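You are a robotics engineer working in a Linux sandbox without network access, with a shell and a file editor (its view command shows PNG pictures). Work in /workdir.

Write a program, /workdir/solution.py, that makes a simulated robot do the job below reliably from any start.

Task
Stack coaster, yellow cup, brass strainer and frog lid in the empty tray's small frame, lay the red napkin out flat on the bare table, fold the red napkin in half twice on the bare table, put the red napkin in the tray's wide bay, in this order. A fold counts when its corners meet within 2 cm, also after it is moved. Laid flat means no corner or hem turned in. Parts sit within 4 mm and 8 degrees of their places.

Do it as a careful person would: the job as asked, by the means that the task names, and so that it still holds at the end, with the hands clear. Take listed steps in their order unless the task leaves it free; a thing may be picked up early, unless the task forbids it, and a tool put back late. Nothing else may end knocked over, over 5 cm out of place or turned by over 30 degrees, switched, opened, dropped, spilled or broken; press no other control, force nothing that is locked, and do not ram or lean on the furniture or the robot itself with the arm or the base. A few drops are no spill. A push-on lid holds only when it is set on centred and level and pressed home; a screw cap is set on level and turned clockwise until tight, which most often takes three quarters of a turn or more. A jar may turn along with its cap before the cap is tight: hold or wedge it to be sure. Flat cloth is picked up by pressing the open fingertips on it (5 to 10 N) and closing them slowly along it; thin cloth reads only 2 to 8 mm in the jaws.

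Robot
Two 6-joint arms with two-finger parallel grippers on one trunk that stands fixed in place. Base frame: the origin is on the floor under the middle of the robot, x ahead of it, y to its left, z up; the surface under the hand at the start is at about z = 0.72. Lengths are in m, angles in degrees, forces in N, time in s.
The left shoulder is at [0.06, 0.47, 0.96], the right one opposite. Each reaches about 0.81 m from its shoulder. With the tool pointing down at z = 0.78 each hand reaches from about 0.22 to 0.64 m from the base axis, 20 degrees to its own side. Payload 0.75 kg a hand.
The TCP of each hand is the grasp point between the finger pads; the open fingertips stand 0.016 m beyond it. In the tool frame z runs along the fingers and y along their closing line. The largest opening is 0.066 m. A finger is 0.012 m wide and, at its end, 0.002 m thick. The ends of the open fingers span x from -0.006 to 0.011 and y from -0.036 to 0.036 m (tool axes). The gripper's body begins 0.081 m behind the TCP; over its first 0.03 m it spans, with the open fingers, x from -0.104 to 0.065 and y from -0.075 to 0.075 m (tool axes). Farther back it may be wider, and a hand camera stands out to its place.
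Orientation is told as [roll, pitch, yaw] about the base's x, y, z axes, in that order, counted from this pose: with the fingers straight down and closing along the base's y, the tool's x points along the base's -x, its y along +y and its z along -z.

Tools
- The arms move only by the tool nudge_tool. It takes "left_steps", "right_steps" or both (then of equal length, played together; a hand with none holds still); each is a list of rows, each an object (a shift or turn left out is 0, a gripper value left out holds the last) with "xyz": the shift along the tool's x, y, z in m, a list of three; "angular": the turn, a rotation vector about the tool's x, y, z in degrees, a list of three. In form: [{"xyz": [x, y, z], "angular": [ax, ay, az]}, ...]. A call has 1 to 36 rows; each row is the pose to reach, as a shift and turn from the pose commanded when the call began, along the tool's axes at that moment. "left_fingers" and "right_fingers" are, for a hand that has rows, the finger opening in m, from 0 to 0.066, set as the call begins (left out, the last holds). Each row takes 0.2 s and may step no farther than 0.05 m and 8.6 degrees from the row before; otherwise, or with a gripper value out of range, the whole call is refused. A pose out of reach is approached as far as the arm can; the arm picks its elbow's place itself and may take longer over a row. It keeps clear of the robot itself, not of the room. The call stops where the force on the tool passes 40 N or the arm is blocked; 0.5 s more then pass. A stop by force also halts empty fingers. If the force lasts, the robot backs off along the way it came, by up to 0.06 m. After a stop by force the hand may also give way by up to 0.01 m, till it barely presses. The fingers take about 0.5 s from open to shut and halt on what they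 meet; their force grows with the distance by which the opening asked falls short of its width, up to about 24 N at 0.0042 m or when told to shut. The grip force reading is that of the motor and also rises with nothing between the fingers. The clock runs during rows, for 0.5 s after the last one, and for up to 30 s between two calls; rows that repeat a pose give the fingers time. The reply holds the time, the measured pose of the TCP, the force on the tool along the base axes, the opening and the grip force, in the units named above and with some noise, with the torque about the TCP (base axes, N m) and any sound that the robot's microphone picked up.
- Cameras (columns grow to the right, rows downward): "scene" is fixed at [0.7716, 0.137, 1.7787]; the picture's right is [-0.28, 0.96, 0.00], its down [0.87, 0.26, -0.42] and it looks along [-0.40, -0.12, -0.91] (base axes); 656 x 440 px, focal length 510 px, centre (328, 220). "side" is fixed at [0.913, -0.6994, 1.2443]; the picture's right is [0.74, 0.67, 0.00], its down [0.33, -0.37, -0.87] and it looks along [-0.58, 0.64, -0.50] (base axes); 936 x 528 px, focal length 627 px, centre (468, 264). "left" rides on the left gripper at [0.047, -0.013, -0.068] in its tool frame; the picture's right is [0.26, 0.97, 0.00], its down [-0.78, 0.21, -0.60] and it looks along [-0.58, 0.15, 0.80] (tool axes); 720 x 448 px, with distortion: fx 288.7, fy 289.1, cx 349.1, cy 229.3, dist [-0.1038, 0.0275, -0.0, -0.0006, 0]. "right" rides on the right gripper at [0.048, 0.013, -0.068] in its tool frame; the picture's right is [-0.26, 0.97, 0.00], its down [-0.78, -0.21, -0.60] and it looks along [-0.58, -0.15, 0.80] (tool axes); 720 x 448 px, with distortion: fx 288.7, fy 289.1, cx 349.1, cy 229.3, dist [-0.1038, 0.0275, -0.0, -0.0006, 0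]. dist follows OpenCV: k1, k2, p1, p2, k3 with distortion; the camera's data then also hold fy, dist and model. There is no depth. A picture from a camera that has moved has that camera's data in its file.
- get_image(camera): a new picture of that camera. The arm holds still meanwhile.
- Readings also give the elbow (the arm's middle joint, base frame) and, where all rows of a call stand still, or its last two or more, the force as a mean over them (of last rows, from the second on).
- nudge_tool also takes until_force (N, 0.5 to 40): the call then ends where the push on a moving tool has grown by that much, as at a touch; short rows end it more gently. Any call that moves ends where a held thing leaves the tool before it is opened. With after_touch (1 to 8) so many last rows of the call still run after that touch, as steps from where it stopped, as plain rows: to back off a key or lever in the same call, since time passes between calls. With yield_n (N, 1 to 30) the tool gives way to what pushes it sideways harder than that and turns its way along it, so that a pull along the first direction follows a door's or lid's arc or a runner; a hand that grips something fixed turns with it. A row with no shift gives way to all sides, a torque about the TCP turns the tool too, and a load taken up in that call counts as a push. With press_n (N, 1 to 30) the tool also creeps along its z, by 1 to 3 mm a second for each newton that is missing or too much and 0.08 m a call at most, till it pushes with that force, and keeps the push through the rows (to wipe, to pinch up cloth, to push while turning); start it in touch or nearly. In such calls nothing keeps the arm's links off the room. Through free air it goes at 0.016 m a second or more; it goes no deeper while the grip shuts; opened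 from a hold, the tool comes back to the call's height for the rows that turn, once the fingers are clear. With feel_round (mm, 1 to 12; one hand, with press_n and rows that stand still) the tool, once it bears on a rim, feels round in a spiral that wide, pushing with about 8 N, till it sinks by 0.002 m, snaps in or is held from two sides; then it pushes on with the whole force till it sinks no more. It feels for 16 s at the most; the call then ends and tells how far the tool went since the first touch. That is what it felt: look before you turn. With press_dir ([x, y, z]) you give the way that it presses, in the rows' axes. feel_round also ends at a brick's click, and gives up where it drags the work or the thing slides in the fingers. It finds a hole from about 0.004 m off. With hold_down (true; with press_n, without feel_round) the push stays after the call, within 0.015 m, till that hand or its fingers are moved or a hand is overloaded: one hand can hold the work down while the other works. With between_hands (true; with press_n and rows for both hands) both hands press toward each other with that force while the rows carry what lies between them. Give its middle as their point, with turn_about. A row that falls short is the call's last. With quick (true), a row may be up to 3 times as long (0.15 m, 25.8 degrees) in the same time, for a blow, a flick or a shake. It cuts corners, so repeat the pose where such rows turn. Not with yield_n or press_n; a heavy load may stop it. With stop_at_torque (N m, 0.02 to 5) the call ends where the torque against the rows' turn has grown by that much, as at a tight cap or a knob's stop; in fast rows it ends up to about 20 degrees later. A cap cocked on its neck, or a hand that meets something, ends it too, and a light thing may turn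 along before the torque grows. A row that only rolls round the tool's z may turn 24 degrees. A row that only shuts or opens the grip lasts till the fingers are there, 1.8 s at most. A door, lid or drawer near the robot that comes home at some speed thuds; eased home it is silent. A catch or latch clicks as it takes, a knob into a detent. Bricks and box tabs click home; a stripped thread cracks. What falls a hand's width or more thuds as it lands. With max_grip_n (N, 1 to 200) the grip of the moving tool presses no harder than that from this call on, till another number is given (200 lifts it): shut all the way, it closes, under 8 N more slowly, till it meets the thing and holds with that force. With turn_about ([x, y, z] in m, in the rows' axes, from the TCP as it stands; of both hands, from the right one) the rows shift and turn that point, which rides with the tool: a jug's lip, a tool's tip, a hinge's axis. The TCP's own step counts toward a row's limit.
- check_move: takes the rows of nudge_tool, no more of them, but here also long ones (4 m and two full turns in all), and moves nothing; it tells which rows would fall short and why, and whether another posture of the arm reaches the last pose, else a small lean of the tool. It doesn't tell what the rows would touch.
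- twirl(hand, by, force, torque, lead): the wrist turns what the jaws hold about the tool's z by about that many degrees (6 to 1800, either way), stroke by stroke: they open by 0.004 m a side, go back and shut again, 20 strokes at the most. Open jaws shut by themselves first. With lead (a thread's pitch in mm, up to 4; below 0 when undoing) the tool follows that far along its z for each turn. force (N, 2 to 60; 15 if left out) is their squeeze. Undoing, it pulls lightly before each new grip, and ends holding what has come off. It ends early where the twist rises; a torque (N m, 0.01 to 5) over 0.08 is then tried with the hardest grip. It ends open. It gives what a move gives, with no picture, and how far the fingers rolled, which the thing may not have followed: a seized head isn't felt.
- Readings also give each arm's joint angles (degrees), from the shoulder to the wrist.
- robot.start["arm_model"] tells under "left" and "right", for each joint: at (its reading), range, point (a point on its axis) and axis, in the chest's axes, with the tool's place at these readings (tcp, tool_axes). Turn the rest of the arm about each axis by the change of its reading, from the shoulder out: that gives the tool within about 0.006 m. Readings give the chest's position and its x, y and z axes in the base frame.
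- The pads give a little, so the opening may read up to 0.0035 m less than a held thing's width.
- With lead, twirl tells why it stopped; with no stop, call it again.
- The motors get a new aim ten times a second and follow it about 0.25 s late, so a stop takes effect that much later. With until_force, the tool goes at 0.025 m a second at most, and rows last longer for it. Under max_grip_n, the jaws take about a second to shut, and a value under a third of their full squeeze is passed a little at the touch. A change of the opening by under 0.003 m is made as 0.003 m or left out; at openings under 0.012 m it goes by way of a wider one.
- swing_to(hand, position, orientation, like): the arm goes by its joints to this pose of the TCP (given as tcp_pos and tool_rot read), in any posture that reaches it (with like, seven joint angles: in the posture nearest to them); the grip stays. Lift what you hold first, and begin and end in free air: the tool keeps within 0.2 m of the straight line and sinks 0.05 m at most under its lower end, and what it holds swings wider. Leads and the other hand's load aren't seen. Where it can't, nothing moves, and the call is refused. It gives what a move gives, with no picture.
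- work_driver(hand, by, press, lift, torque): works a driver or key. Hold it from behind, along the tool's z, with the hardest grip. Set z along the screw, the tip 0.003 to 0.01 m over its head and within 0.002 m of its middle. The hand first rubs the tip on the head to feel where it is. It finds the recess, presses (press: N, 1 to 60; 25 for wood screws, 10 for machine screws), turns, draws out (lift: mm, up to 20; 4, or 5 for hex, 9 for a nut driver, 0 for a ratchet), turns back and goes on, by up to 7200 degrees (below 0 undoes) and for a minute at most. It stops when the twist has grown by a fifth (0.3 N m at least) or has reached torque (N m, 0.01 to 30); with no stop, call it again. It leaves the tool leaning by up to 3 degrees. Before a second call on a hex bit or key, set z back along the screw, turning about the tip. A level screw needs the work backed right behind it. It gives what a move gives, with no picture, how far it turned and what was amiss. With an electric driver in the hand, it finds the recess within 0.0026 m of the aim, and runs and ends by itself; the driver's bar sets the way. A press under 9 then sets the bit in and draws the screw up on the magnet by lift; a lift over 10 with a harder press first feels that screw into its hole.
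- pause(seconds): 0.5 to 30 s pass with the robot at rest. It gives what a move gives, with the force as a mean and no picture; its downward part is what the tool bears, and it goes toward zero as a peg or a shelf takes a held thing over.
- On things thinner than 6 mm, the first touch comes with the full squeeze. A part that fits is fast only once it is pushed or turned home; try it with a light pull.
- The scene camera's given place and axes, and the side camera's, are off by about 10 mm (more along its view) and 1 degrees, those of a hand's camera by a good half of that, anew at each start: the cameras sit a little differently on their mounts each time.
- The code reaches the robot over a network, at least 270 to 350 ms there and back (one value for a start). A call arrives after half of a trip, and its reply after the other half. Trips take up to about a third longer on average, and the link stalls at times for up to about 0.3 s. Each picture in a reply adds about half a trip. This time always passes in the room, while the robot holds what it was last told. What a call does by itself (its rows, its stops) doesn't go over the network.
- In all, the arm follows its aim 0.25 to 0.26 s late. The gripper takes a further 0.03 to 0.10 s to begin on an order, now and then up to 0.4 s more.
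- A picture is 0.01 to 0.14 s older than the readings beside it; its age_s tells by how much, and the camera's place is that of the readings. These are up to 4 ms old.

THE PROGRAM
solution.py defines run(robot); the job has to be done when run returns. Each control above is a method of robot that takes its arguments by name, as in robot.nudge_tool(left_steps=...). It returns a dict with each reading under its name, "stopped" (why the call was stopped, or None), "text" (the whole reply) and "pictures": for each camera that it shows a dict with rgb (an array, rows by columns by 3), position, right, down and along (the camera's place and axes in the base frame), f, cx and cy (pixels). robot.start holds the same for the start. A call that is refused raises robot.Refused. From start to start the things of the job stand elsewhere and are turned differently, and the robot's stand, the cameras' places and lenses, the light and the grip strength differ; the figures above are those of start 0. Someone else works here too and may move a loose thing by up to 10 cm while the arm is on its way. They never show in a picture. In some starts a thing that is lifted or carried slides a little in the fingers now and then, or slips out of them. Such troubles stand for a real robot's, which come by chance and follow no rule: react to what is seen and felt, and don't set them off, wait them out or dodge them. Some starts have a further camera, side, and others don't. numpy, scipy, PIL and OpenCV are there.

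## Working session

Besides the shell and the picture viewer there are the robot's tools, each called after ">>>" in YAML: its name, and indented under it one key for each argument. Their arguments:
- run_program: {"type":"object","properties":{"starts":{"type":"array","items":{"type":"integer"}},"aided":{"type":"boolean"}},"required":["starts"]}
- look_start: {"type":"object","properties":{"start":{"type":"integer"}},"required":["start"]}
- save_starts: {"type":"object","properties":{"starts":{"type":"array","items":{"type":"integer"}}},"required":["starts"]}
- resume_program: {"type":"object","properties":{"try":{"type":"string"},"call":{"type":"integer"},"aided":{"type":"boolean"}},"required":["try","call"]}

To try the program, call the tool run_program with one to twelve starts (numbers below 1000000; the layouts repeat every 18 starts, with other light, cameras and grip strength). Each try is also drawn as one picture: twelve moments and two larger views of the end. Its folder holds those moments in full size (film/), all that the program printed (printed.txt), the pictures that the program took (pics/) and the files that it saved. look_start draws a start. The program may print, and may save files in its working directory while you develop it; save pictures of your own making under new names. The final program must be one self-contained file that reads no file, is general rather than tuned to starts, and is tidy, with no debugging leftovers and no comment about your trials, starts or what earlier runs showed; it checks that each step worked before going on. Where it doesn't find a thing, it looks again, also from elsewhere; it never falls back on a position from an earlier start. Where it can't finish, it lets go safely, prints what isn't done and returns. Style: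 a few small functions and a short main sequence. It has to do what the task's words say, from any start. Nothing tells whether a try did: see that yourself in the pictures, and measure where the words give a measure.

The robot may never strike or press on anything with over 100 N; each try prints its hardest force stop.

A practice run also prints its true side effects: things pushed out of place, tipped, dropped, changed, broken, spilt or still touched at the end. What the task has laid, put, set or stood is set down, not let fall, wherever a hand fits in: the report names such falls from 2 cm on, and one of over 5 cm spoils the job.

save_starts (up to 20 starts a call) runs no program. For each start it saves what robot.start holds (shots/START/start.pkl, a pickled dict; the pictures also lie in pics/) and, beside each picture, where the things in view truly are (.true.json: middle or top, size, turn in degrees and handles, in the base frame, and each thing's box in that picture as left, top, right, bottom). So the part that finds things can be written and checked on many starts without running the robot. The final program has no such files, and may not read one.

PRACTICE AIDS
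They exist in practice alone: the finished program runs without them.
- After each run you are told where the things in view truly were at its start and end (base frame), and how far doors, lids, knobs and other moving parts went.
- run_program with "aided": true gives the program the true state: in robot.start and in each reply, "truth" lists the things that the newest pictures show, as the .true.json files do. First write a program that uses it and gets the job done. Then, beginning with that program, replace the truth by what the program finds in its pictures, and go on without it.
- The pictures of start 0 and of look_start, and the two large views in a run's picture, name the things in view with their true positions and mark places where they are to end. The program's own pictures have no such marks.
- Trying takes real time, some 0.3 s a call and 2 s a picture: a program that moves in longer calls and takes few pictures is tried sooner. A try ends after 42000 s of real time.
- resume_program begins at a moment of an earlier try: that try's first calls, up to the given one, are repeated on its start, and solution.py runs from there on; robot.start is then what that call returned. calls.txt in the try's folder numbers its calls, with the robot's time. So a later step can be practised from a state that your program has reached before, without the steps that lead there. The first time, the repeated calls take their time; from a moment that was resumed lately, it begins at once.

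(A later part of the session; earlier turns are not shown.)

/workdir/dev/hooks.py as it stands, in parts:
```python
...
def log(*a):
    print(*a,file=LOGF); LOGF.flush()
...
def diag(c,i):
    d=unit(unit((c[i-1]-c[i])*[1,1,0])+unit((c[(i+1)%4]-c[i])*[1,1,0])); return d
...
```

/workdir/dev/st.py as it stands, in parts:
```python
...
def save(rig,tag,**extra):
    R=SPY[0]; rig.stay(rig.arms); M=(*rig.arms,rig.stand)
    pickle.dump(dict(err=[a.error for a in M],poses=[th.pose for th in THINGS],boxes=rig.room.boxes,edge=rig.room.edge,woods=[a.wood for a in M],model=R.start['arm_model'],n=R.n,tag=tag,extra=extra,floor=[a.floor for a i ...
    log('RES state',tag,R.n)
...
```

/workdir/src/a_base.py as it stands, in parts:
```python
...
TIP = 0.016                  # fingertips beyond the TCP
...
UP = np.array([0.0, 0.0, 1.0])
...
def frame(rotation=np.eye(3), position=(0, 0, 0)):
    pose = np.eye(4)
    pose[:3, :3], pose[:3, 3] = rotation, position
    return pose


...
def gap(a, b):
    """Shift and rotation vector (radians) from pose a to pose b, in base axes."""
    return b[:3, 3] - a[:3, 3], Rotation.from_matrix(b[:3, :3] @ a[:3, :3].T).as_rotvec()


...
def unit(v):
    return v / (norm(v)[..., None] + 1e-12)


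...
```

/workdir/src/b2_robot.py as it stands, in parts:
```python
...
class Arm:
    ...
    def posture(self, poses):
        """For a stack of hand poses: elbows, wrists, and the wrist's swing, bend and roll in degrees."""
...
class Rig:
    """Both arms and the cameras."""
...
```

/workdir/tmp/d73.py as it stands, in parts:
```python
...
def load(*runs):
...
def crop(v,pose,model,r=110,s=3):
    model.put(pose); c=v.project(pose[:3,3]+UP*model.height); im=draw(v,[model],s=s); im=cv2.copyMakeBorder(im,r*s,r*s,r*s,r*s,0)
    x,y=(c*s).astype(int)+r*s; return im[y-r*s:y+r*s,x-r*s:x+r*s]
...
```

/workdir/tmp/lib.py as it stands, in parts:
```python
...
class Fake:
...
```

```bash
cd /workdir; ls runs | tail -30
```

```text
148_start36
149_start53
150_start36
151_start53
152_start53
153_start36
154_start0
155_start53
156_start36
157_start0
158_start53
159_start36
160_start54
160_start55
160_start56
160_start57
160_start58
160_start59
160_start60
160_start61
160_start62
160_start63
160_start64
160_start65
161_start62
162_start62
163_start62
164_start62
165_start62
166_start62
```

```bash
cd /workdir && for s in 56 65 64; do echo == $s; grep -E "^RES" runs/160_start$s/dev.txt | cut -c5-200 | head -50; done; cat tmp/sc.py tmp/mont.py
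```

```text
== 56
P {'y1': -0.045, 'mode': 'drag', 'bite': 0.026, 'bf': -0.0, 'bn': 0.0, 'in': 0.02}
final [([1, 0, 0], 0), ([2, 0, 0], 0), ([2, -1, 0], 0), ([2, -2, 1], 0)]
state stacked 156
 overview 0.0199 [153, 158] 7 0.82 [128, 141, 140, 133] (0.31, 0.766)
 overview 0.0192 [150, 156] 7 0.82 [128, 138, 142, 130] (0.31, 0.766)
heap [[49, 98, 5], [0, -97, 1], [126, -166, 1], [171, 38, 1]] (0.41, 0.756)
 overview 0.0288 [158, 237] -15 0.77 [133, 196, 141, 198] (0.41, 0.756)
 close [('r', 2, [1, 1, 2], 107)]
 sweep True [('r', 0.0019, 'hd-255 t10>105', [5, -1, -2], [[16, 0, -9]])]
 overview 0.0515 [239, 273] -34 0.79 [201, 271, 214, 222] (0.71, 0.753)
 overview 0.05 [236, 268] -35 0.79 [197, 266, 211, 221] (0.71, 0.753)
heap [[164, 134, 9], [-8, -66, 1], [55, -197, 3], [226, -2, 1]] (0.59, 0.75)
 overview 0.0415 [230, 256] 30 0.7 [253, 147, 206, 191] (0.59, 0.75)
 close [('r', 2, [2, 1, 0], 75)]
 sweep True [('r', 0.0015, 'hd75 t15>75', [6, 0, -3], [[20, -1, -23]])]
 overview 0.05 [240, 270] -44 0.77 [156, 268, 228, 227] (0.69, 0.759)
 overview 0.0485 [235, 266] -44 0.78 [153, 264, 223, 223] (0.69, 0.759)
heap [[204, 88, 4], [-43, 2, 1], [51, -187, 1], [219, 15, 1]] (0.59, 0.756)
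lay_out Trouble the napkin does not lie flat
Trouble the napkin does not lie flat
== 65
P {'y1': -0.045, 'mode': 'drag', 'bite': 0.026, 'bf': -0.0, 'bn': 0.0, 'in': 0.026}
final [([-1, 1, 0], 0), ([-1, 0, 0], 0), ([0, 0, 0], 0), ([0, 0, 1], 0)]
state stacked 185
 overview 0.0205 [154, 161] -22 0.83 [130, 146, 143, 135] (0.31, 0.766)
 overview 0.02 [152, 158] -24 0.83 [129, 146, 140, 134] (0.31, 0.766)
heap [[92, 50, 4], [93, -134, 1], [174, -193, 1], [236, -18, 4]] (0.4, 0.755)
 overview 0.0279 [157, 231] -14 0.77 [142, 175, 133, 186] (0.4, 0.755)
 overview 0.0273 [154, 228] -14 0.78 [143, 174, 132, 181] (0.4, 0.755)
heap [[71, 98, 2], [101, -132, 1], [149, -183, 1], [201, -53, 1]] (0.42, 0.756)
 overview 0.029 [154, 258] -11 0.73 [118, 199, 138, 227] (0.42, 0.756)
 close [('r', 1, [-65, 37, 2], -6)]
 sweep True [('r', 0.0087, 'hd-4 t10>-4', [2, 1, -2], [])]
 close [('l', 0, [-1, 0, 1], -52)]
 sweep True [('l', 0.0014, 'hd-40 t10>-40', [0, -4, 1], [[13, 1, -7]])]
 spread (array([246.,  68., 263., 259.]), array([313., 233.])) (0.58, 0.754)
 trails False False
 spread (array([249.,  71., 257., 269.]), array([319., 233.])) (0.59, 0.759)
 trails False False
 spread (array([249.,  71., 266., 270.]), array([319., 237.])) (0.62, 0.751)
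 trails False False
 overview 0.0452 [263, 264] -28 0.65 [259, 259, 109, 262] (0.64, 0.751)
 close [('r', 2, [5, -7, 2], 86)]
 sweep True [('r', 0.0016, 'hd85 t10>85', [3, -1, -1], [[18, -4, -6]])]
 overview 0.048 [253, 273] -31 0.69 [264, 268, 124, 252] (0.66, 0.764)
 close [('r', 3, [-5, -5, -1], -159)]
 sweep True [('r', 0.0016, 'hd-156 t20>24', [1, 0, -2], [[15, -3, 5]])]
lay_out Trouble the napkin does not lie flat
Trouble the napkin does not lie flat
== 64
P {'y1': -0.045, 'mode': 'drag', 'bite': 0.021, 'bf': -0.0, 'bn': 0.0, 'in': 0.02}
Trouble cannot find the strainer
# sc.py RUN "starts" "indices of scene pictures after the tag" [tag]: rectified scene pictures
import sys,glob,re,pickle,json
import numpy as np,cv2
from PIL import Image,ImageDraw
run=sys.argv[1]; starts=sys.argv[2].split(); idx=[int(x) for x in sys.argv[3].split()]; tag=sys.argv[4] if len(sys.argv)>4 else 'stacked'
S=int(sys.argv[5]) if len(sys.argv)>5 else 300
cols=len(starts) if len(idx)>1 or len(starts)<7 else 6
tiles=[]
for j in idx:
  for s in starts:
    d=glob.glob(f'runs/{run}_start{s}')[0] if '_' not in s else f'runs/{s}'
    t=open(d+'/dev.txt').read(); k='RES state '+tag
    t=t[t.index(k):] if k in t else t
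    n=len(re.findall(r"pic \{'camera': 'scene'",t)); fs=sorted(glob.glob(d+'/pics/*_scene.png'),key=lambda f:int(f.split('/')[-1].split('_')[0]))[-n:] if n else []
    if j>=len(fs) or -j>len(fs): tiles.append(Image.new('RGB',(S,S))); continue
    f=fs[j]; c=json.load(open(f[:-4]+'.json')); im=np.array(Image.open(f).convert('RGB'))
    R=np.array([c['right'],c['down'],c['along']]); 
    def pr(p): q=(p-c['position'])@R.T; return (q[...,:2]/q[...,2:]*c['f']+[c['cx'],c['cy']]).astype(np.float32)
    x,y=np.meshgrid(np.linspace(.8,.15,130),np.linspace(.4,-.55,190),indexing='ij'); P=np.dstack([x,y,0*x+.722]); px=pr(P); a=cv2.remap(im,px[...,0],px[...,1],1).astype(float)
    lg=np.log(a+8); m=cv2.morphologyEx(((lg[...,0]-2*lg[...,1]+lg[...,2])>.55).astype(np.uint8),cv2.MORPH_OPEN,np.ones((3,3)))>0
    mid=(P[m].min(0)+P[m].max(0))/2 if m.any() else np.array([.4,0,.72])
    x,y=np.meshgrid(np.linspace(.23,-.23,S),np.linspace(.23,-.23,S),indexing='ij'); px=pr(np.dstack([x+mid[0],y+mid[1],0*x+.722]))
    o=Image.fromarray(cv2.remap(im,px[...,0],px[...,1],cv2.INTER_CUBIC)); ImageDraw.Draw(o).text((2,2),f'{s} {j}',fill=(0,255,0)); tiles.append(o)
W=Image.new('RGB',(S*cols,S*((len(tiles)+cols-1)//cols)))
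for i,o in enumerate(tiles): W.paste(o,(S*(i%cols),S*(i//cols)))
W.save('tmp/v.png')
import sys,cv2,numpy as np,glob,os
def mont(files,out,cols=2,w=720):
    ims=[]
    for f in files:
        im=cv2.imread(f) if isinstance(f,str) else f
        h=int(w*448/720); s=min(w/im.shape[1],h/im.shape[0])
        im=cv2.resize(im,None,fx=s,fy=s,interpolation=cv2.INTER_AREA if s<1 else cv2.INTER_CUBIC)
        c=np.zeros((h,w,3),np.uint8); c[:min(h,im.shape[0]),:min(w,im.shape[1])]=im[:h,:w]
        if isinstance(f,str): cv2.putText(c,os.path.basename(f)[:-4],(5,18),0,0.55,(0,255,0),2)
        ims.append(c)
    while len(ims)%cols: ims.append(ims[0]*0)
    cv2.imwrite(out,np.vstack([np.hstack(ims[i:i+cols]) for i in range(0,len(ims),cols)]))
if __name__=='__main__':
    mont(sys.argv[3:],'/workdir/tmp/v.png',int(sys.argv[1]),int(sys.argv[2]))
```

```bash
cd /workdir && python3 tmp/sc.py 160 "56 65" "0 2 3 4 5 6 7 8" stacked 260 && python3 -c "
from PIL import Image
im=Image.open('tmp/v.png'); S=260
W=Image.new('RGB',(S*8//2,S*4))
for j in range(8):
  for c in range(2):
    W.paste(im.crop((c*S,j*S,c*S+S,j*S+S)),((j%4)*S,(c*2+j//4)*S))
W.save('tmp/v.png')"
```

```text
(no output)
```

View /workdir/tmp/v.png

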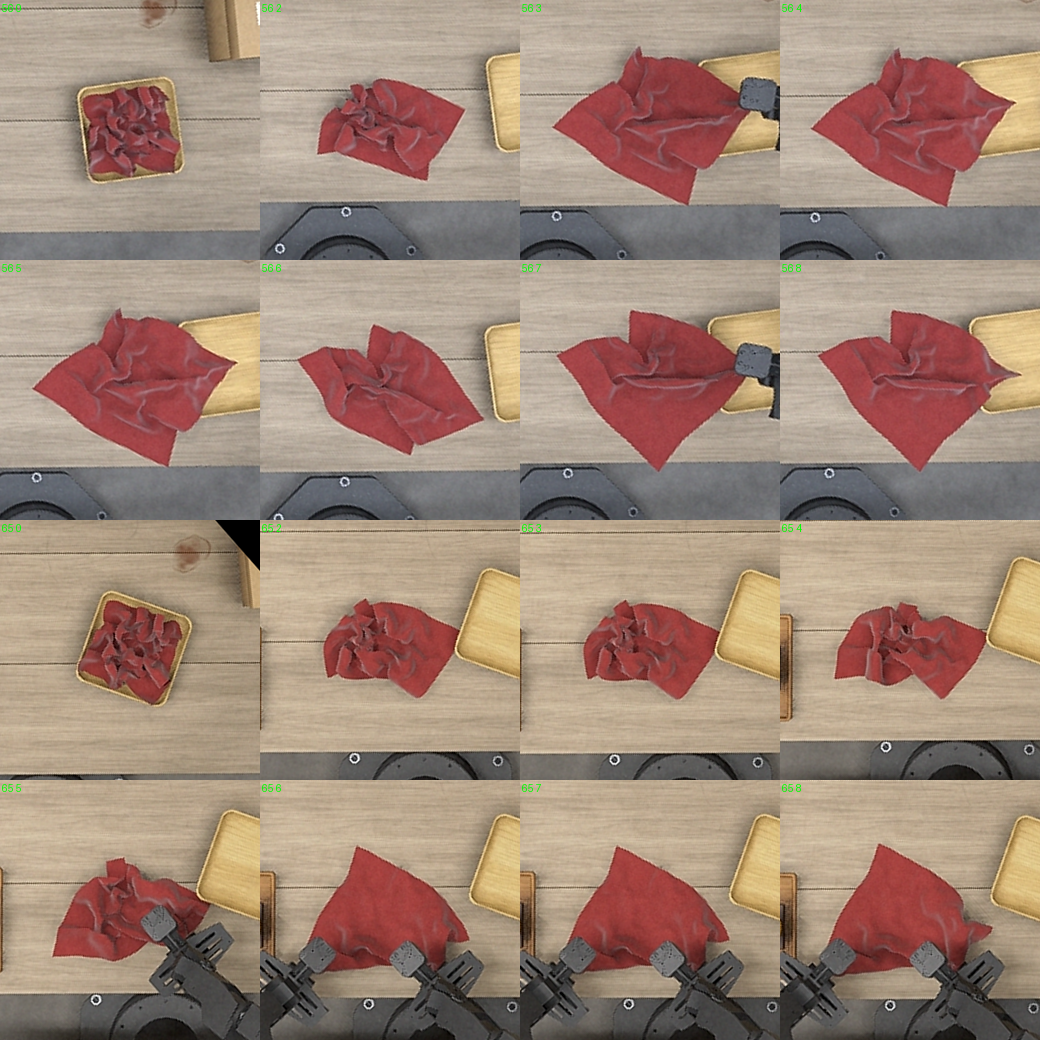

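```bash
cd /workdir && cat > tmp/tilt.py <<'E'
import re,sys,glob,numpy as np
from scipy.spatial.transform import Rotation as Ro
def tilt(rot):
    R=Ro.from_euler('xyz',rot,degrees=True).as_matrix()@np.diag([-1,1,-1]); return np.degrees(np.arcsin(R[2,1]))
for d in sys.argv[1:]:
    L=open(d+'/dev.txt').read().split('\n'); on=False
    for l in L:
        if l.startswith('RES  before'): on=True; seq={'l':[],'r':[]}; b=l
        elif on and l.startswith('#') and 'pic' not in l:
            for h,p,r,w in re.findall(r"([lr]):(\[.*?\])(\[.*?\]) F\[.*?\] w([\d.]+)",l):
                seq[h].append(('P' if 'press_n' in l else 'm',round(tilt(eval(r)),1),round(float(w)*1000)))
        elif on and l.startswith('RES pinch'):
            on=False; print(d[5:],l[9:150])
            for h,s in seq.items():
                k=max(i for i,x in enumerate(s) if x[0]=='m' and x[2]>35); t0=s[k-1][1]
                print('   ',h,[round(float(x[1]-t0),1) for x in s[k:]])
E
python3 tmp/tilt.py runs/160_start{54,55,57,58,59,60,61,62,63} runs/16[56]_start62
```

```text
160_start54  [6.1, 6.0] hand [0, 4] z [-1, -3] moved [17, -14, 22, -6] now [-112, 123, -113, 125]
    l [0.5, 1.2, 1.4, 1.6, 1.7]
    r [-0.2, -0.5, -1.2, -1.2, -1.3]
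160_start54  [7.7, 2.4] hand [-3, 9] z [1, -4] moved [-23, -39, 21, 20] now [119, 117, -115, -93]
    l [-1.0, -1.8, -2.3, -2.2, -2.3, -2.6]
    r [0.8, 0.9, 1.3, 1.5, 1.5, 2.1]
160_start55  [6.4, 2.0] hand [7, 4] z [-2, -2] moved [19, -10, 15, -10] now [-121, 119, -122, 120]
    l [0.6, 0.8, 0.9, 1.3, 1.3]
    r [0.5, -0.1, -0.4, -0.5, -0.4]
160_start55  [8.8, 2.9] hand [-3, 5] z [0, -3] moved [-27, -29, 14, 16] now [112, 117, -125, -110]
    l [-1.0, -1.3, -1.8, -1.9, -1.8, -1.9]
    r [0.8, 0.9, 1.3, 1.4, 1.6, 1.9]
160_start57  [6.1, 7.1] hand [2, 3] z [-1, -2] moved [11, -15, 14, -9] now [-116, 119, -120, 123]
    l [0.0, 0.3, 0.5, 0.5, 0.4]
    r [0.0, -0.4, -0.9, -0.8, -0.8]
160_start57  [8.5, 3.1] hand [-4, 5] z [-1, -2] moved [-29, -31, 19, 21] now [120, 106, -112, -113]
    l [-0.8, -1.3, -1.9, -1.8, -1.8, -2.2]
    r [0.3, 0.8, 1.6, 1.8, 1.7, 2.3]
160_start58  [3.3, 6.9] hand [6, 2] z [-3, -2] moved [20, -10, 17, -25] now [-118, 120, -113, 108]
    l [1.1, 1.0, 1.3, 1.3, 1.4]
    r [-0.6, -1.1, -1.3, -1.5, -1.5]
160_start58  [3.2, 2.9] hand [-8, 2] z [-4, -2] moved [-28, -31, 20, 26] now [117, 97, -111, -120]
    l [-0.7, -0.9, -1.8, -2.0, -2.2, -2.4]
    r [1.2, 1.3, 1.7, 2.0, 2.0, 2.1]
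160_start59  [1.7, 2.3] hand [4, 3] z [-1, -3] moved [14, -13, 16, -13] now [-116, 118, -121, 122]
    l [0.6, 1.1, 1.3, 1.3, 1.3]
    r [-0.4, -0.8, -1.4, -1.7, -1.7]
160_start59  [6.8, 3.2] hand [-4, 6] z [1, -3] moved [-36, -41, 15, 20] now [113, 97, -115, -116]
    l [1.0, 0.5, 0.2, 0.1, 0.0, 0.0]
    r [0.7, 0.9, 1.2, 1.5, 1.5, 1.8]
160_start60  [6.6, 5.6] hand [1, 3] z [-1, -3] moved [18, -19, 22, -12] now [-116, 120, -116, 127]
    l [0.1, 0.5, 0.6, 0.7, 0.8]
    r [-0.4, -0.6, -0.9, -1.0, -1.4]
160_start60  [3.6, 8.0] hand [-2, 4] z [0, -2] moved [-4, -10, 32, 31] now [135, 119, -106, -113]
    l [-0.7, -0.8, -1.0, -1.0, -1.2, -1.8]
    r [1.1, 1.3, 2.1, 2.0, 2.2, 2.5]
160_start61  [1.8, 6.6] hand [0, 0] z [-2, -3] moved [10, -17, 22, -9] now [-120, 119, -109, 132]
    l [-0.6, -0.3, -0.1, 0.1, 0.1]
    r [-0.5, -0.8, -1.0, -1.0, -1.1]
160_start61  [6.3, 3.0] hand [-3, 6] z [-2, -4] moved [-2, -27, 10, 25] now [144, 119, -119, -105]
    l [0.2, -0.3, -0.3, -0.2, -0.5, -0.7]
    r [0.5, 0.9, 1.2, 1.2, 1.4, 2.0]
160_start62  [5.4, 2.2] hand [4, 4] z [-2, -5] moved [14, -13, 13, -13] now [-113, 118, -121, 121]
    l [0.5, 0.8, 1.3, 1.2, 1.4]
    r [-0.7, -0.8, -1.2, -1.5, -1.5]
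160_start62  [9.0, 3.2] hand [-7, 9] z [-1, -6] moved [-30, -32, 8, 17] now [118, 110, -120, -116]
    l [-1.2, -1.6, -2.5, -2.4, -2.3, -2.7]
    r [1.1, 1.3, 2.0, 2.3, 2.4, 2.8]
160_start63  [1.9, 3.8] hand [6, 1] z [-1, -3] moved [19, -14, 11, -12] now [-121, 119, -115, 126]
    l [1.2, 1.2, 1.7, 1.8, 1.8]
    r [0.4, 0.1, 0.1, 0.0, 0.0]
160_start63  [3.8, 8.6] hand [-6, 3] z [-2, -3] moved [-11, -13, 26, 34] now [129, 115, -115, -107]
    l [0.1, -0.1, -0.5, -0.4, -1.0, -1.4]
    r [-0.1, 0.1, 0.3, 0.5, 0.6, 0.7]
165_start62  [3.2, 2.9] hand [0, 2] z [-1, -6] moved [-20, -27, 25, 27] now [121, 108, -110, -113]
    l [-0.6, -1.3, -1.7, -2.1, -2.2, -2.5, -2.5, -2.5]
    r [-0.5, 0.6, 0.3, 0.4, 0.6, 1.0, 1.7, 2.0]
166_start62  [7.9, 8.3] hand [2, 1] z [-1, -6] moved [-19, -21, -1, 9] now [120, 112, -136, -131]
    l [-2.6, -3.1, -3.8, -4.2, -4.7, -4.7, -4.6, -4.5]
    r [-0.7, -0.1, -0.1, 0.1, 0.7, 0.9, 1.3, 1.3]
```

```bash
cd /workdir && cat tmp/lib.py | head -40; grep -n -A22 "RES  before" runs/160_start55/dev.txt | sed -n 24,50p | cut -c1-260
```

```text
import sys; sys.path.insert(0,"/workdir/tmp")
import pickle,sys,json,glob,time
for f in sorted(glob.glob('/workdir/src/*.py')): exec(compile(open(f).read(),f,'exec'))
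np.set_printoptions(precision=3,suppress=True,linewidth=200)
def truth(n):
    T={}
    for f in glob.glob(f'/workdir/shots/{n}/pics/*.true.json'):
        for t in json.load(open(f))['things']: T[t['name']]=t
    if 'guest tray' not in T: b=T["tray's wide bay"]['top']; T['guest tray']=dict(centre=[b[0],b[1]-.044,.728],yaw=-90.,foot_top_z=[.72,.736])
    return T
def startof(n): return pickle.load(open(f'/workdir/shots/{n}/start.pkl','rb'))
def furnish_true(room,T):
    t=np.array(T['guest tray']['centre']); d=T['bamboo dish']
    room.put('tray',t,[.095,.14,.008]); room.put('stack',[t[0],t[1]-.0915,.775],[.026,.026,.055])
    room.put('dish',d['centre'],[.086,.086,.011],d['yaw']); room.put('crate',[t[0]+.115+.2,t[1]+.04+.2,.875],[.2,.2,.155])
NAMES={'guest tray':TRAY,'bamboo dish':DISH,'wooden coaster':COASTER,'yellow guest cup':CUP,'brass strainer':STRAINER,'frog lid':LID}
def tpose(t):
    return level([*t['centre'][:2],t['foot_top_z'][0] if 'foot_top_z' in t else TABLE],t['yaw']+90)
def draw(view,things,im=None,s=1):
    im=cv2.resize(view.rgb[...,::-1].copy(),None,fx=s,fy=s,interpolation=cv2.INTER_CUBIC) if im is None else im
    for th in things:
        p=view.project(apply(th.pose,th.hull))
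        if np.abs(p).max()<3000: cv2.polylines(im,[cv2.convexHull(((p+.5)*s*16-8).astype(np.int32))],True,(0,255,0),1,cv2.LINE_AA,4)
    return im
from mont import mont
from PIL import Image
class Fake:
    def __init__(s,start): s.start=start
def loadrun(run):
    start,P=pickle.load(open(run+'/log.pkl','rb')); rig=Rig(Fake(start)); V=[]; T={t['name']:t for t in start.get('truth',[])}
    F=sorted([f for f in glob.glob(run+'/pics/*.png') if '/000_' not in f],key=lambda f:int(f.split('/')[-1].split('_')[0]))[-len(P):]
    for (n,cam,last,pic,tr),f in zip(P,F):
        for a in rig.arms: a.note(last)
        T.update({t['name']:t for t in tr or []})
        m=rig.stand if cam=='scene' else getattr(rig,cam,None)
        if m is None: continue
        v=View({**pic,'rgb':np.array(Image.open(f).convert('RGB'))},m,[a for a in rig.arms if a is not m]); v.n=n; v.f=f; v.T=dict(T); V.append(v)
    return rig,V,T
def loadcal(run,state):
    """views with the calibration of a saved state; each view keeps both hands' poses"""
--
492:RES  before [135, 143, -142, -130]
493-#228 t=427.2 rt=695 1 {} r:[0.3345, 0.0179, 0.7729][-4.8, -35.1, 7.3] F[-2.8, -8.7, 4.1] w0.0556  
494-   miss r [ 2.6 -1.9 -0.1]
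495-#229 t=428.8 rt=697 4 {} r:[0.3321, 0.0191, 0.7439][-4.5, -35.5, 7.3] F[-3.2, -7.6, 4.8] w0.0556  
496-   miss r [ 0.1 -0.5  0.8]
497-#230 t=430.2 rt=701 3 {'press_n': 10, 'press_dir': [0.5783673142649562, -0.0015600088675416074, 0.8157749788773095]} r:[0.3338, 0.0229, 0.7402][-4.4, -36.2, 8.1] F[-4.0, -8.2, 11.3] w0.0559  ['left_mean force: [-1.43, 1.98, 3.01]', 'right_mean force: [-2.8
498-#231 t=431.4 rt=704 2 {} r:[0.3286, 0.0106, 0.7587][-5.1, -34.3, 7.3] F[2.4, 10.7, -7.1] w0.0556  
499-   miss r [ -1.6  -5.8 -14.6]
500-#232 t=432.8 rt=705 3 {} r:[0.3305, 0.0171, 0.7483][-4.1, -35.1, 6.7] F[-2.2, -7.7, 4.0] w0.0556  
501-   miss r [0.4 0.9 5.1]
502-#233 t=434.2 rt=708 3 {'press_n': 10, 'press_dir': [0.5722293843469414, -0.006704728425159874, 0.8200662036120409]} r:[0.3315, 0.0193, 0.7407][-4.0, -35.5, 7.1] F[-3.0, -7.8, 8.5] w0.0558  ['left_mean force: [-1.43, 1.71, 2.38]', 'right_mean force: [-3.01,
503-#234 t=435.2 rt=714 1 {} l:[0.431, 0.0282, 0.7713][-1.5, -2.4, 4.5] F[0.9, -1.0, 2.5] w0.0555  
504-   miss l [-0.2 -0.9  1.9]
505-#235 t=436.8 rt=720 4 {} l:[0.4311, 0.03, 0.7395][-1.4, -2.7, 5.2] F[-1.8, 3.0, 4.6] w0.0556  
506-   miss l [-0.1  0.6  0. ]
507-#236 t=438.2 rt=726 3 {'press_n': 10, 'press_dir': [0.08908974812770314, -0.0005743171056874649, 0.9960234369423264]} l:[0.4327, 0.0282, 0.739][-1.9, -3.2, 5.1] F[-7.1, 7.5, 14.3] w0.0556  ['left_mean force: [-4.99, 6.21, 11.11]', 'right_mean force: [-2.1,
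508-#237 t=439.4 rt=731 2 {} l:[0.4275, 0.0325, 0.7535][-0.5, -1.8, 4.8] F[10.4, -13.1, -5.3] w0.0555  
509-   miss l [ -2.3   2.1 -16. ]
510-#238 t=440.6 rt=738 2 {} l:[0.429, 0.0298, 0.7452][-1.5, -2.5, 4.7] F[-1.2, 1.9, 2.8] w0.0555  
511-   miss l [-0.7 -1.   5.7]
512-#239 t=442.0 rt=745 3 {'press_n': 10, 'press_dir': [0.08551003666784783, 0.000862908577611117, 0.9963369354881159]} l:[0.4301, 0.0289, 0.739][-1.8, -2.8, 4.6] F[-8.5, 9.2, 11.1] w0.0556  ['left_mean force: [-4.8, 5.82, 6.65]', 'right_mean force: [-1.6, -5.
513-#240 t=443.6 rt=753 2 {'press_n': 10, 'press_dir': [0.34691852936599216, -0.0013916530054195531, 0.9378942356595512], 'left_fingers': 0.044, 'right_fingers': 0.044} l:[0.4322, 0.0273, 0.739][-2.3, -3.4, 4.6] F[2.2, -0.8, 12.1] w0.0434 r:[0.3333, 0.0228, 0.
514-#241 t=445.3 rt=761 2 {'press_n': 10, 'press_dir': [0.34691852936599216, -0.0013916530054195531, 0.9378942356595512], 'left_fingers': 0.0321, 'right_fingers': 0.0321} l:[0.4331, 0.0267, 0.7391][-2.4, -3.7, 4.6] F[0.8, -1.8, 15.3] w0.0313 r:[0.3348, 0.0234,
```

```bash
cd /workdir && cat > tmp/comp.py <<'E'
import re
exec(open('/workdir/tmp/lib.py').read())
D=[]
for d in sys.argv[1:]:
    start,_=pickle.load(open(d+'/log.pkl','rb')); rig=Rig(Fake(start)); on=False
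    for l in open(d+'/dev.txt').read().split('\n'):
        if l.startswith('RES  before'): on=True; seq={'l':[],'r':[]}
        elif on and l.startswith('#') and 'pic' not in l:
            for h,p,r,w in re.findall(r"([lr]):(\[.*?\])(\[.*?\]) F\[.*?\] w([\d.]+)",l):
                f=re.search(r"'press_n': (\d+)",l)
                seq[h].append((f and int(f[1]),frame(Rotation.from_euler('xyz',eval(r),degrees=True).as_matrix()@np.diag([-1.,1,-1]),eval(p))@frame(position=UP*TIP),float(w)))
        elif on and l.startswith('RES pinch'):
            on=False
            for (h,s),arm in zip(seq.items(),rig.arms):
                k=max(i for i,x in enumerate(s) if not x[0] and x[2]>.035); a,b=s[k][1],s[-1][1]; F=s[k+1][0]
                out=unit((a[:3,3]-arm.shoulder)*[1,1,0]); ax=np.array([out,np.cross(UP,out),UP]); sh,sp=gap(a,b)
                el,wr,_=arm.posture(a[None]); lev=[(a[:3,3]-p)@ax.T for p in (arm.shoulder,el[0],wr[0])]
                D.append((F,h,ax@sh*1000,np.degrees(ax@sp),lev)); print(d[-2:],F,h,(ax@sh*1000).round(1),np.degrees(ax@sp).round(1),[ (x[[0,2]]).round(2).tolist() for x in lev],lev[2][1].round(2))
for F in (8,10):
  for h in 'lr':
    x=np.array([np.r_[e[2],e[3]] for e in D if e[0]==F and e[1]==h]); print(F,h,x.mean(0).round(1),x.std(0).round(1))
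E
python3 tmp/comp.py runs/160_start{54,55,57,58,59,60,61,62,63} | tail -24
```

```text
59 8 l [ 6.9 -0.2 -3. ] [-0.2 -1.2  0.3] [[0.5, -0.23], [0.26, -0.41], [0.04, -0.21]] -0.05
59 8 r [ 8.4  2.1 -7.2] [-0.3 -1.6 -0.1] [[0.51, -0.23], [0.26, -0.41], [0.05, -0.21]] 0.03
59 10 l [6.5 0.1 0.5] [ 0.1 -1.3  0.1] [[0.57, -0.24], [0.28, -0.33], [-0.0, -0.22]] -0.01
59 10 r [11.4 -2.9 -8.9] [-0.3 -1.5  0.3] [[0.6, -0.22], [0.32, -0.33], [0.06, -0.18]] -0.09
60 8 l [ 4.4  0.1 -1.8] [-0. -1. -0.] [[0.52, -0.23], [0.27, -0.41], [0.05, -0.21]] -0.04
60 8 r [ 8.2  0.1 -4.7] [ 0.1 -1.4 -0.6] [[0.49, -0.23], [0.25, -0.42], [0.04, -0.21]] 0.03
60 10 l [ 9.7  2.3 -5.1] [ 0.4 -1.5 -0.5] [[0.58, -0.23], [0.3, -0.35], [0.07, -0.18]] 0.1
60 10 r [ 8.9 -0.6 -9.5] [-0.3 -2.2  0. ] [[0.59, -0.22], [0.3, -0.33], [0.03, -0.21]] -0.03
61 8 l [ 4.8 -1.  -0.4] [ 0.3 -0.7  0. ] [[0.47, -0.24], [0.21, -0.4], [-0.02, -0.21]] 0.01
61 8 r [ 3.5 -0.6 -4.9] [-0.  -0.8 -0.6] [[0.49, -0.23], [0.25, -0.42], [0.04, -0.21]] 0.04
61 10 l [ 7.3  0.7 -0.1] [ 0.5 -1.7 -0.1] [[0.59, -0.24], [0.3, -0.32], [0.02, -0.21]] 0.02
61 10 r [11.  -2.  -8.7] [-0.6 -1.8  0.7] [[0.57, -0.22], [0.3, -0.35], [0.05, -0.17]] -0.11
62 8 l [ 8.6  1.5 -5.7] [ 0.  -1.5  0.6] [[0.51, -0.23], [0.26, -0.41], [0.04, -0.21]] -0.04
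62 8 r [ 6.8  1.2 -8.3] [ 0.  -1.2 -0.1] [[0.47, -0.23], [0.24, -0.43], [0.03, -0.21]] 0.04
62 10 l [ 8.6  0.9 -7.6] [ 0.5 -2.2  0.2] [[0.58, -0.23], [0.3, -0.33], [0.02, -0.21]] 0.02
62 10 r [ 12.3  -1.3 -11.8] [-0.2 -2.   0.7] [[0.57, -0.22], [0.3, -0.35], [0.06, -0.17]] -0.11
63 8 l [  7.9   0.7 -10.1] [-0.3 -1.4  0.7] [[0.6, -0.23], [0.31, -0.33], [0.04, -0.21]] -0.04
63 8 r [ 3.6  1.3 -2. ] [-0.1 -0.4 -0.3] [[0.42, -0.23], [0.21, -0.46], [0.04, -0.21]] 0.04
63 10 l [10.   1.2 -3. ] [ 0.5 -1.9 -0.3] [[0.6, -0.23], [0.31, -0.31], [0.05, -0.18]] 0.11
63 10 r [ 4.9  0.6 -6.1] [ 0.2 -0.9 -0. ] [[0.55, -0.23], [0.27, -0.34], [-0.0, -0.22]] 0.01
8 l [ 6.   0.  -4.7 -0.  -1.1  0.2] [1.6 1.2 3.3 0.2 0.4 0.3]
8 r [ 7.   0.2 -4.5  0.  -1.3 -0.4] [2.1 1.5 2.2 0.2 0.4 0.2]
10 l [ 8.8  1.1 -4.9  0.3 -1.8 -0.1] [2.2 1.  3.3 0.2 0.3 0.2]
10 r [ 9.8 -1.8 -8.8 -0.3 -1.7  0.4] [2.9 1.4 1.4 0.2 0.5 0.4]
```

```bash
cd /workdir && for s in 54 55 57 58 59 60 61 62 63; do grep -E "^RES (laid|pinch|F1|F2)" runs/160_start$s/dev.txt | cut -c5-200 | sed -e 's/hand.*now/now/' -e 's/ B \[.*//' -e 's/^laid.*true/laid/'; echo; done
```

```text
laid [267, 267, 266, 267] [1, 16, 4, 7] (0.92, 0.737)
pinch [6.1, 6.0] now [-112, 123, -113, 125]
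F1 True T-B left [8, 13, 7] right [17, 23, 4]
pinch [7.7, 2.4] now [119, 117, -115, -93]
F2 1 165 diag [-88, 60, -1, 30] fan [-42, 32, -41, 51] z [1, 1, 1, 5] [95, 5]

laid [269, 268, 267, 273] [5, 9, 7, 5] (0.93, 0.732)
pinch [6.4, 2.0] now [-121, 119, -122, 120]
F1 True T-B left [5, 8, 3] right [7, 12, 10]
pinch [8.8, 2.9] now [112, 117, -125, -110]
F2 1 29 diag [-2, 3, 1, -2] fan [-4, 12, -17, 8] z [1, 1, 2, 14] [113, 58]

laid [261, 258, 267, 275] [19, 1, 1, 3] (0.94, 0.739)
pinch [6.1, 7.1] now [-116, 119, -120, 123]
F1 True T-B left [-4, -11, 9] right [7, -4, 0]
pinch [8.5, 3.1] now [120, 106, -112, -113]
F2 1 26 diag [9, -14, -4, 9] fan [-7, 5, -4, 5] z [6, 1, 4, 1] [105, 50]

laid [268, 265, 264, 275] [6, 1, 3, 2] (0.92, 0.735)
pinch [3.3, 6.9] now [-118, 120, -113, 108]
F1 True T-B left [7, -17, 2] right [6, -15, -4]
pinch [3.2, 2.9] now [117, 97, -111, -120]

laid [262, 255, 272, 273] [22, 1, 6, 2] (0.93, 0.742)
pinch [1.7, 2.3] now [-116, 118, -121, 122]
F1 True T-B left [1, -11, 7] right [4, -6, 3]
pinch [6.8, 3.2] now [113, 97, -115, -116]
F2 1 26 diag [5, -4, -4, 3] fan [-7, 14, -12, 5] z [10, 1, 5, 9] [113, 57]

laid [273, 261, 277, 275] [13, 11, 3, 1] (0.97, 0.733)
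pinch [6.6, 5.6] now [-116, 120, -116, 127]
F1 True T-B left [-2, -10, 4] right [4, -6, 3]
pinch [3.6, 8.0] now [135, 119, -106, -113]

laid [266, 259, 273, 275] [15, 1, 7, 2] (0.91, 0.735)
pinch [1.8, 6.6] now [-120, 119, -109, 132]
F1 True T-B left [2, 0, 8] right [22, -3, 2]
pinch [6.3, 3.0] now [144, 119, -119, -105]
F2 1 95 diag [-28, 8, -1, 21] fan [-11, 10, -45, 47] z [1, 1, 8, 6] [111, 42]

laid [259, 256, 268, 276] [19, 1, 5, 4] (0.93, 0.739)
pinch [5.4, 2.2] now [-113, 118, -121, 121]
F1 True T-B left [1, -6, 9] right [4, -5, 0]
pinch [9.0, 3.2] now [118, 110, -120, -116]
F2 1 79 diag [-34, 8, -15, 42] fan [-4, 14, -29, 19] z [1, 1, 1, 4] [102, 23]

laid [273, 269, 264, 271] [10, 1, 2, 10] (0.95, 0.731)
pinch [1.9, 3.8] now [-121, 119, -115, 126]
F1 True T-B left [3, -12, 10] right [12, 0, 3]
pinch [3.8, 8.6] now [129, 115, -115, -107]
```

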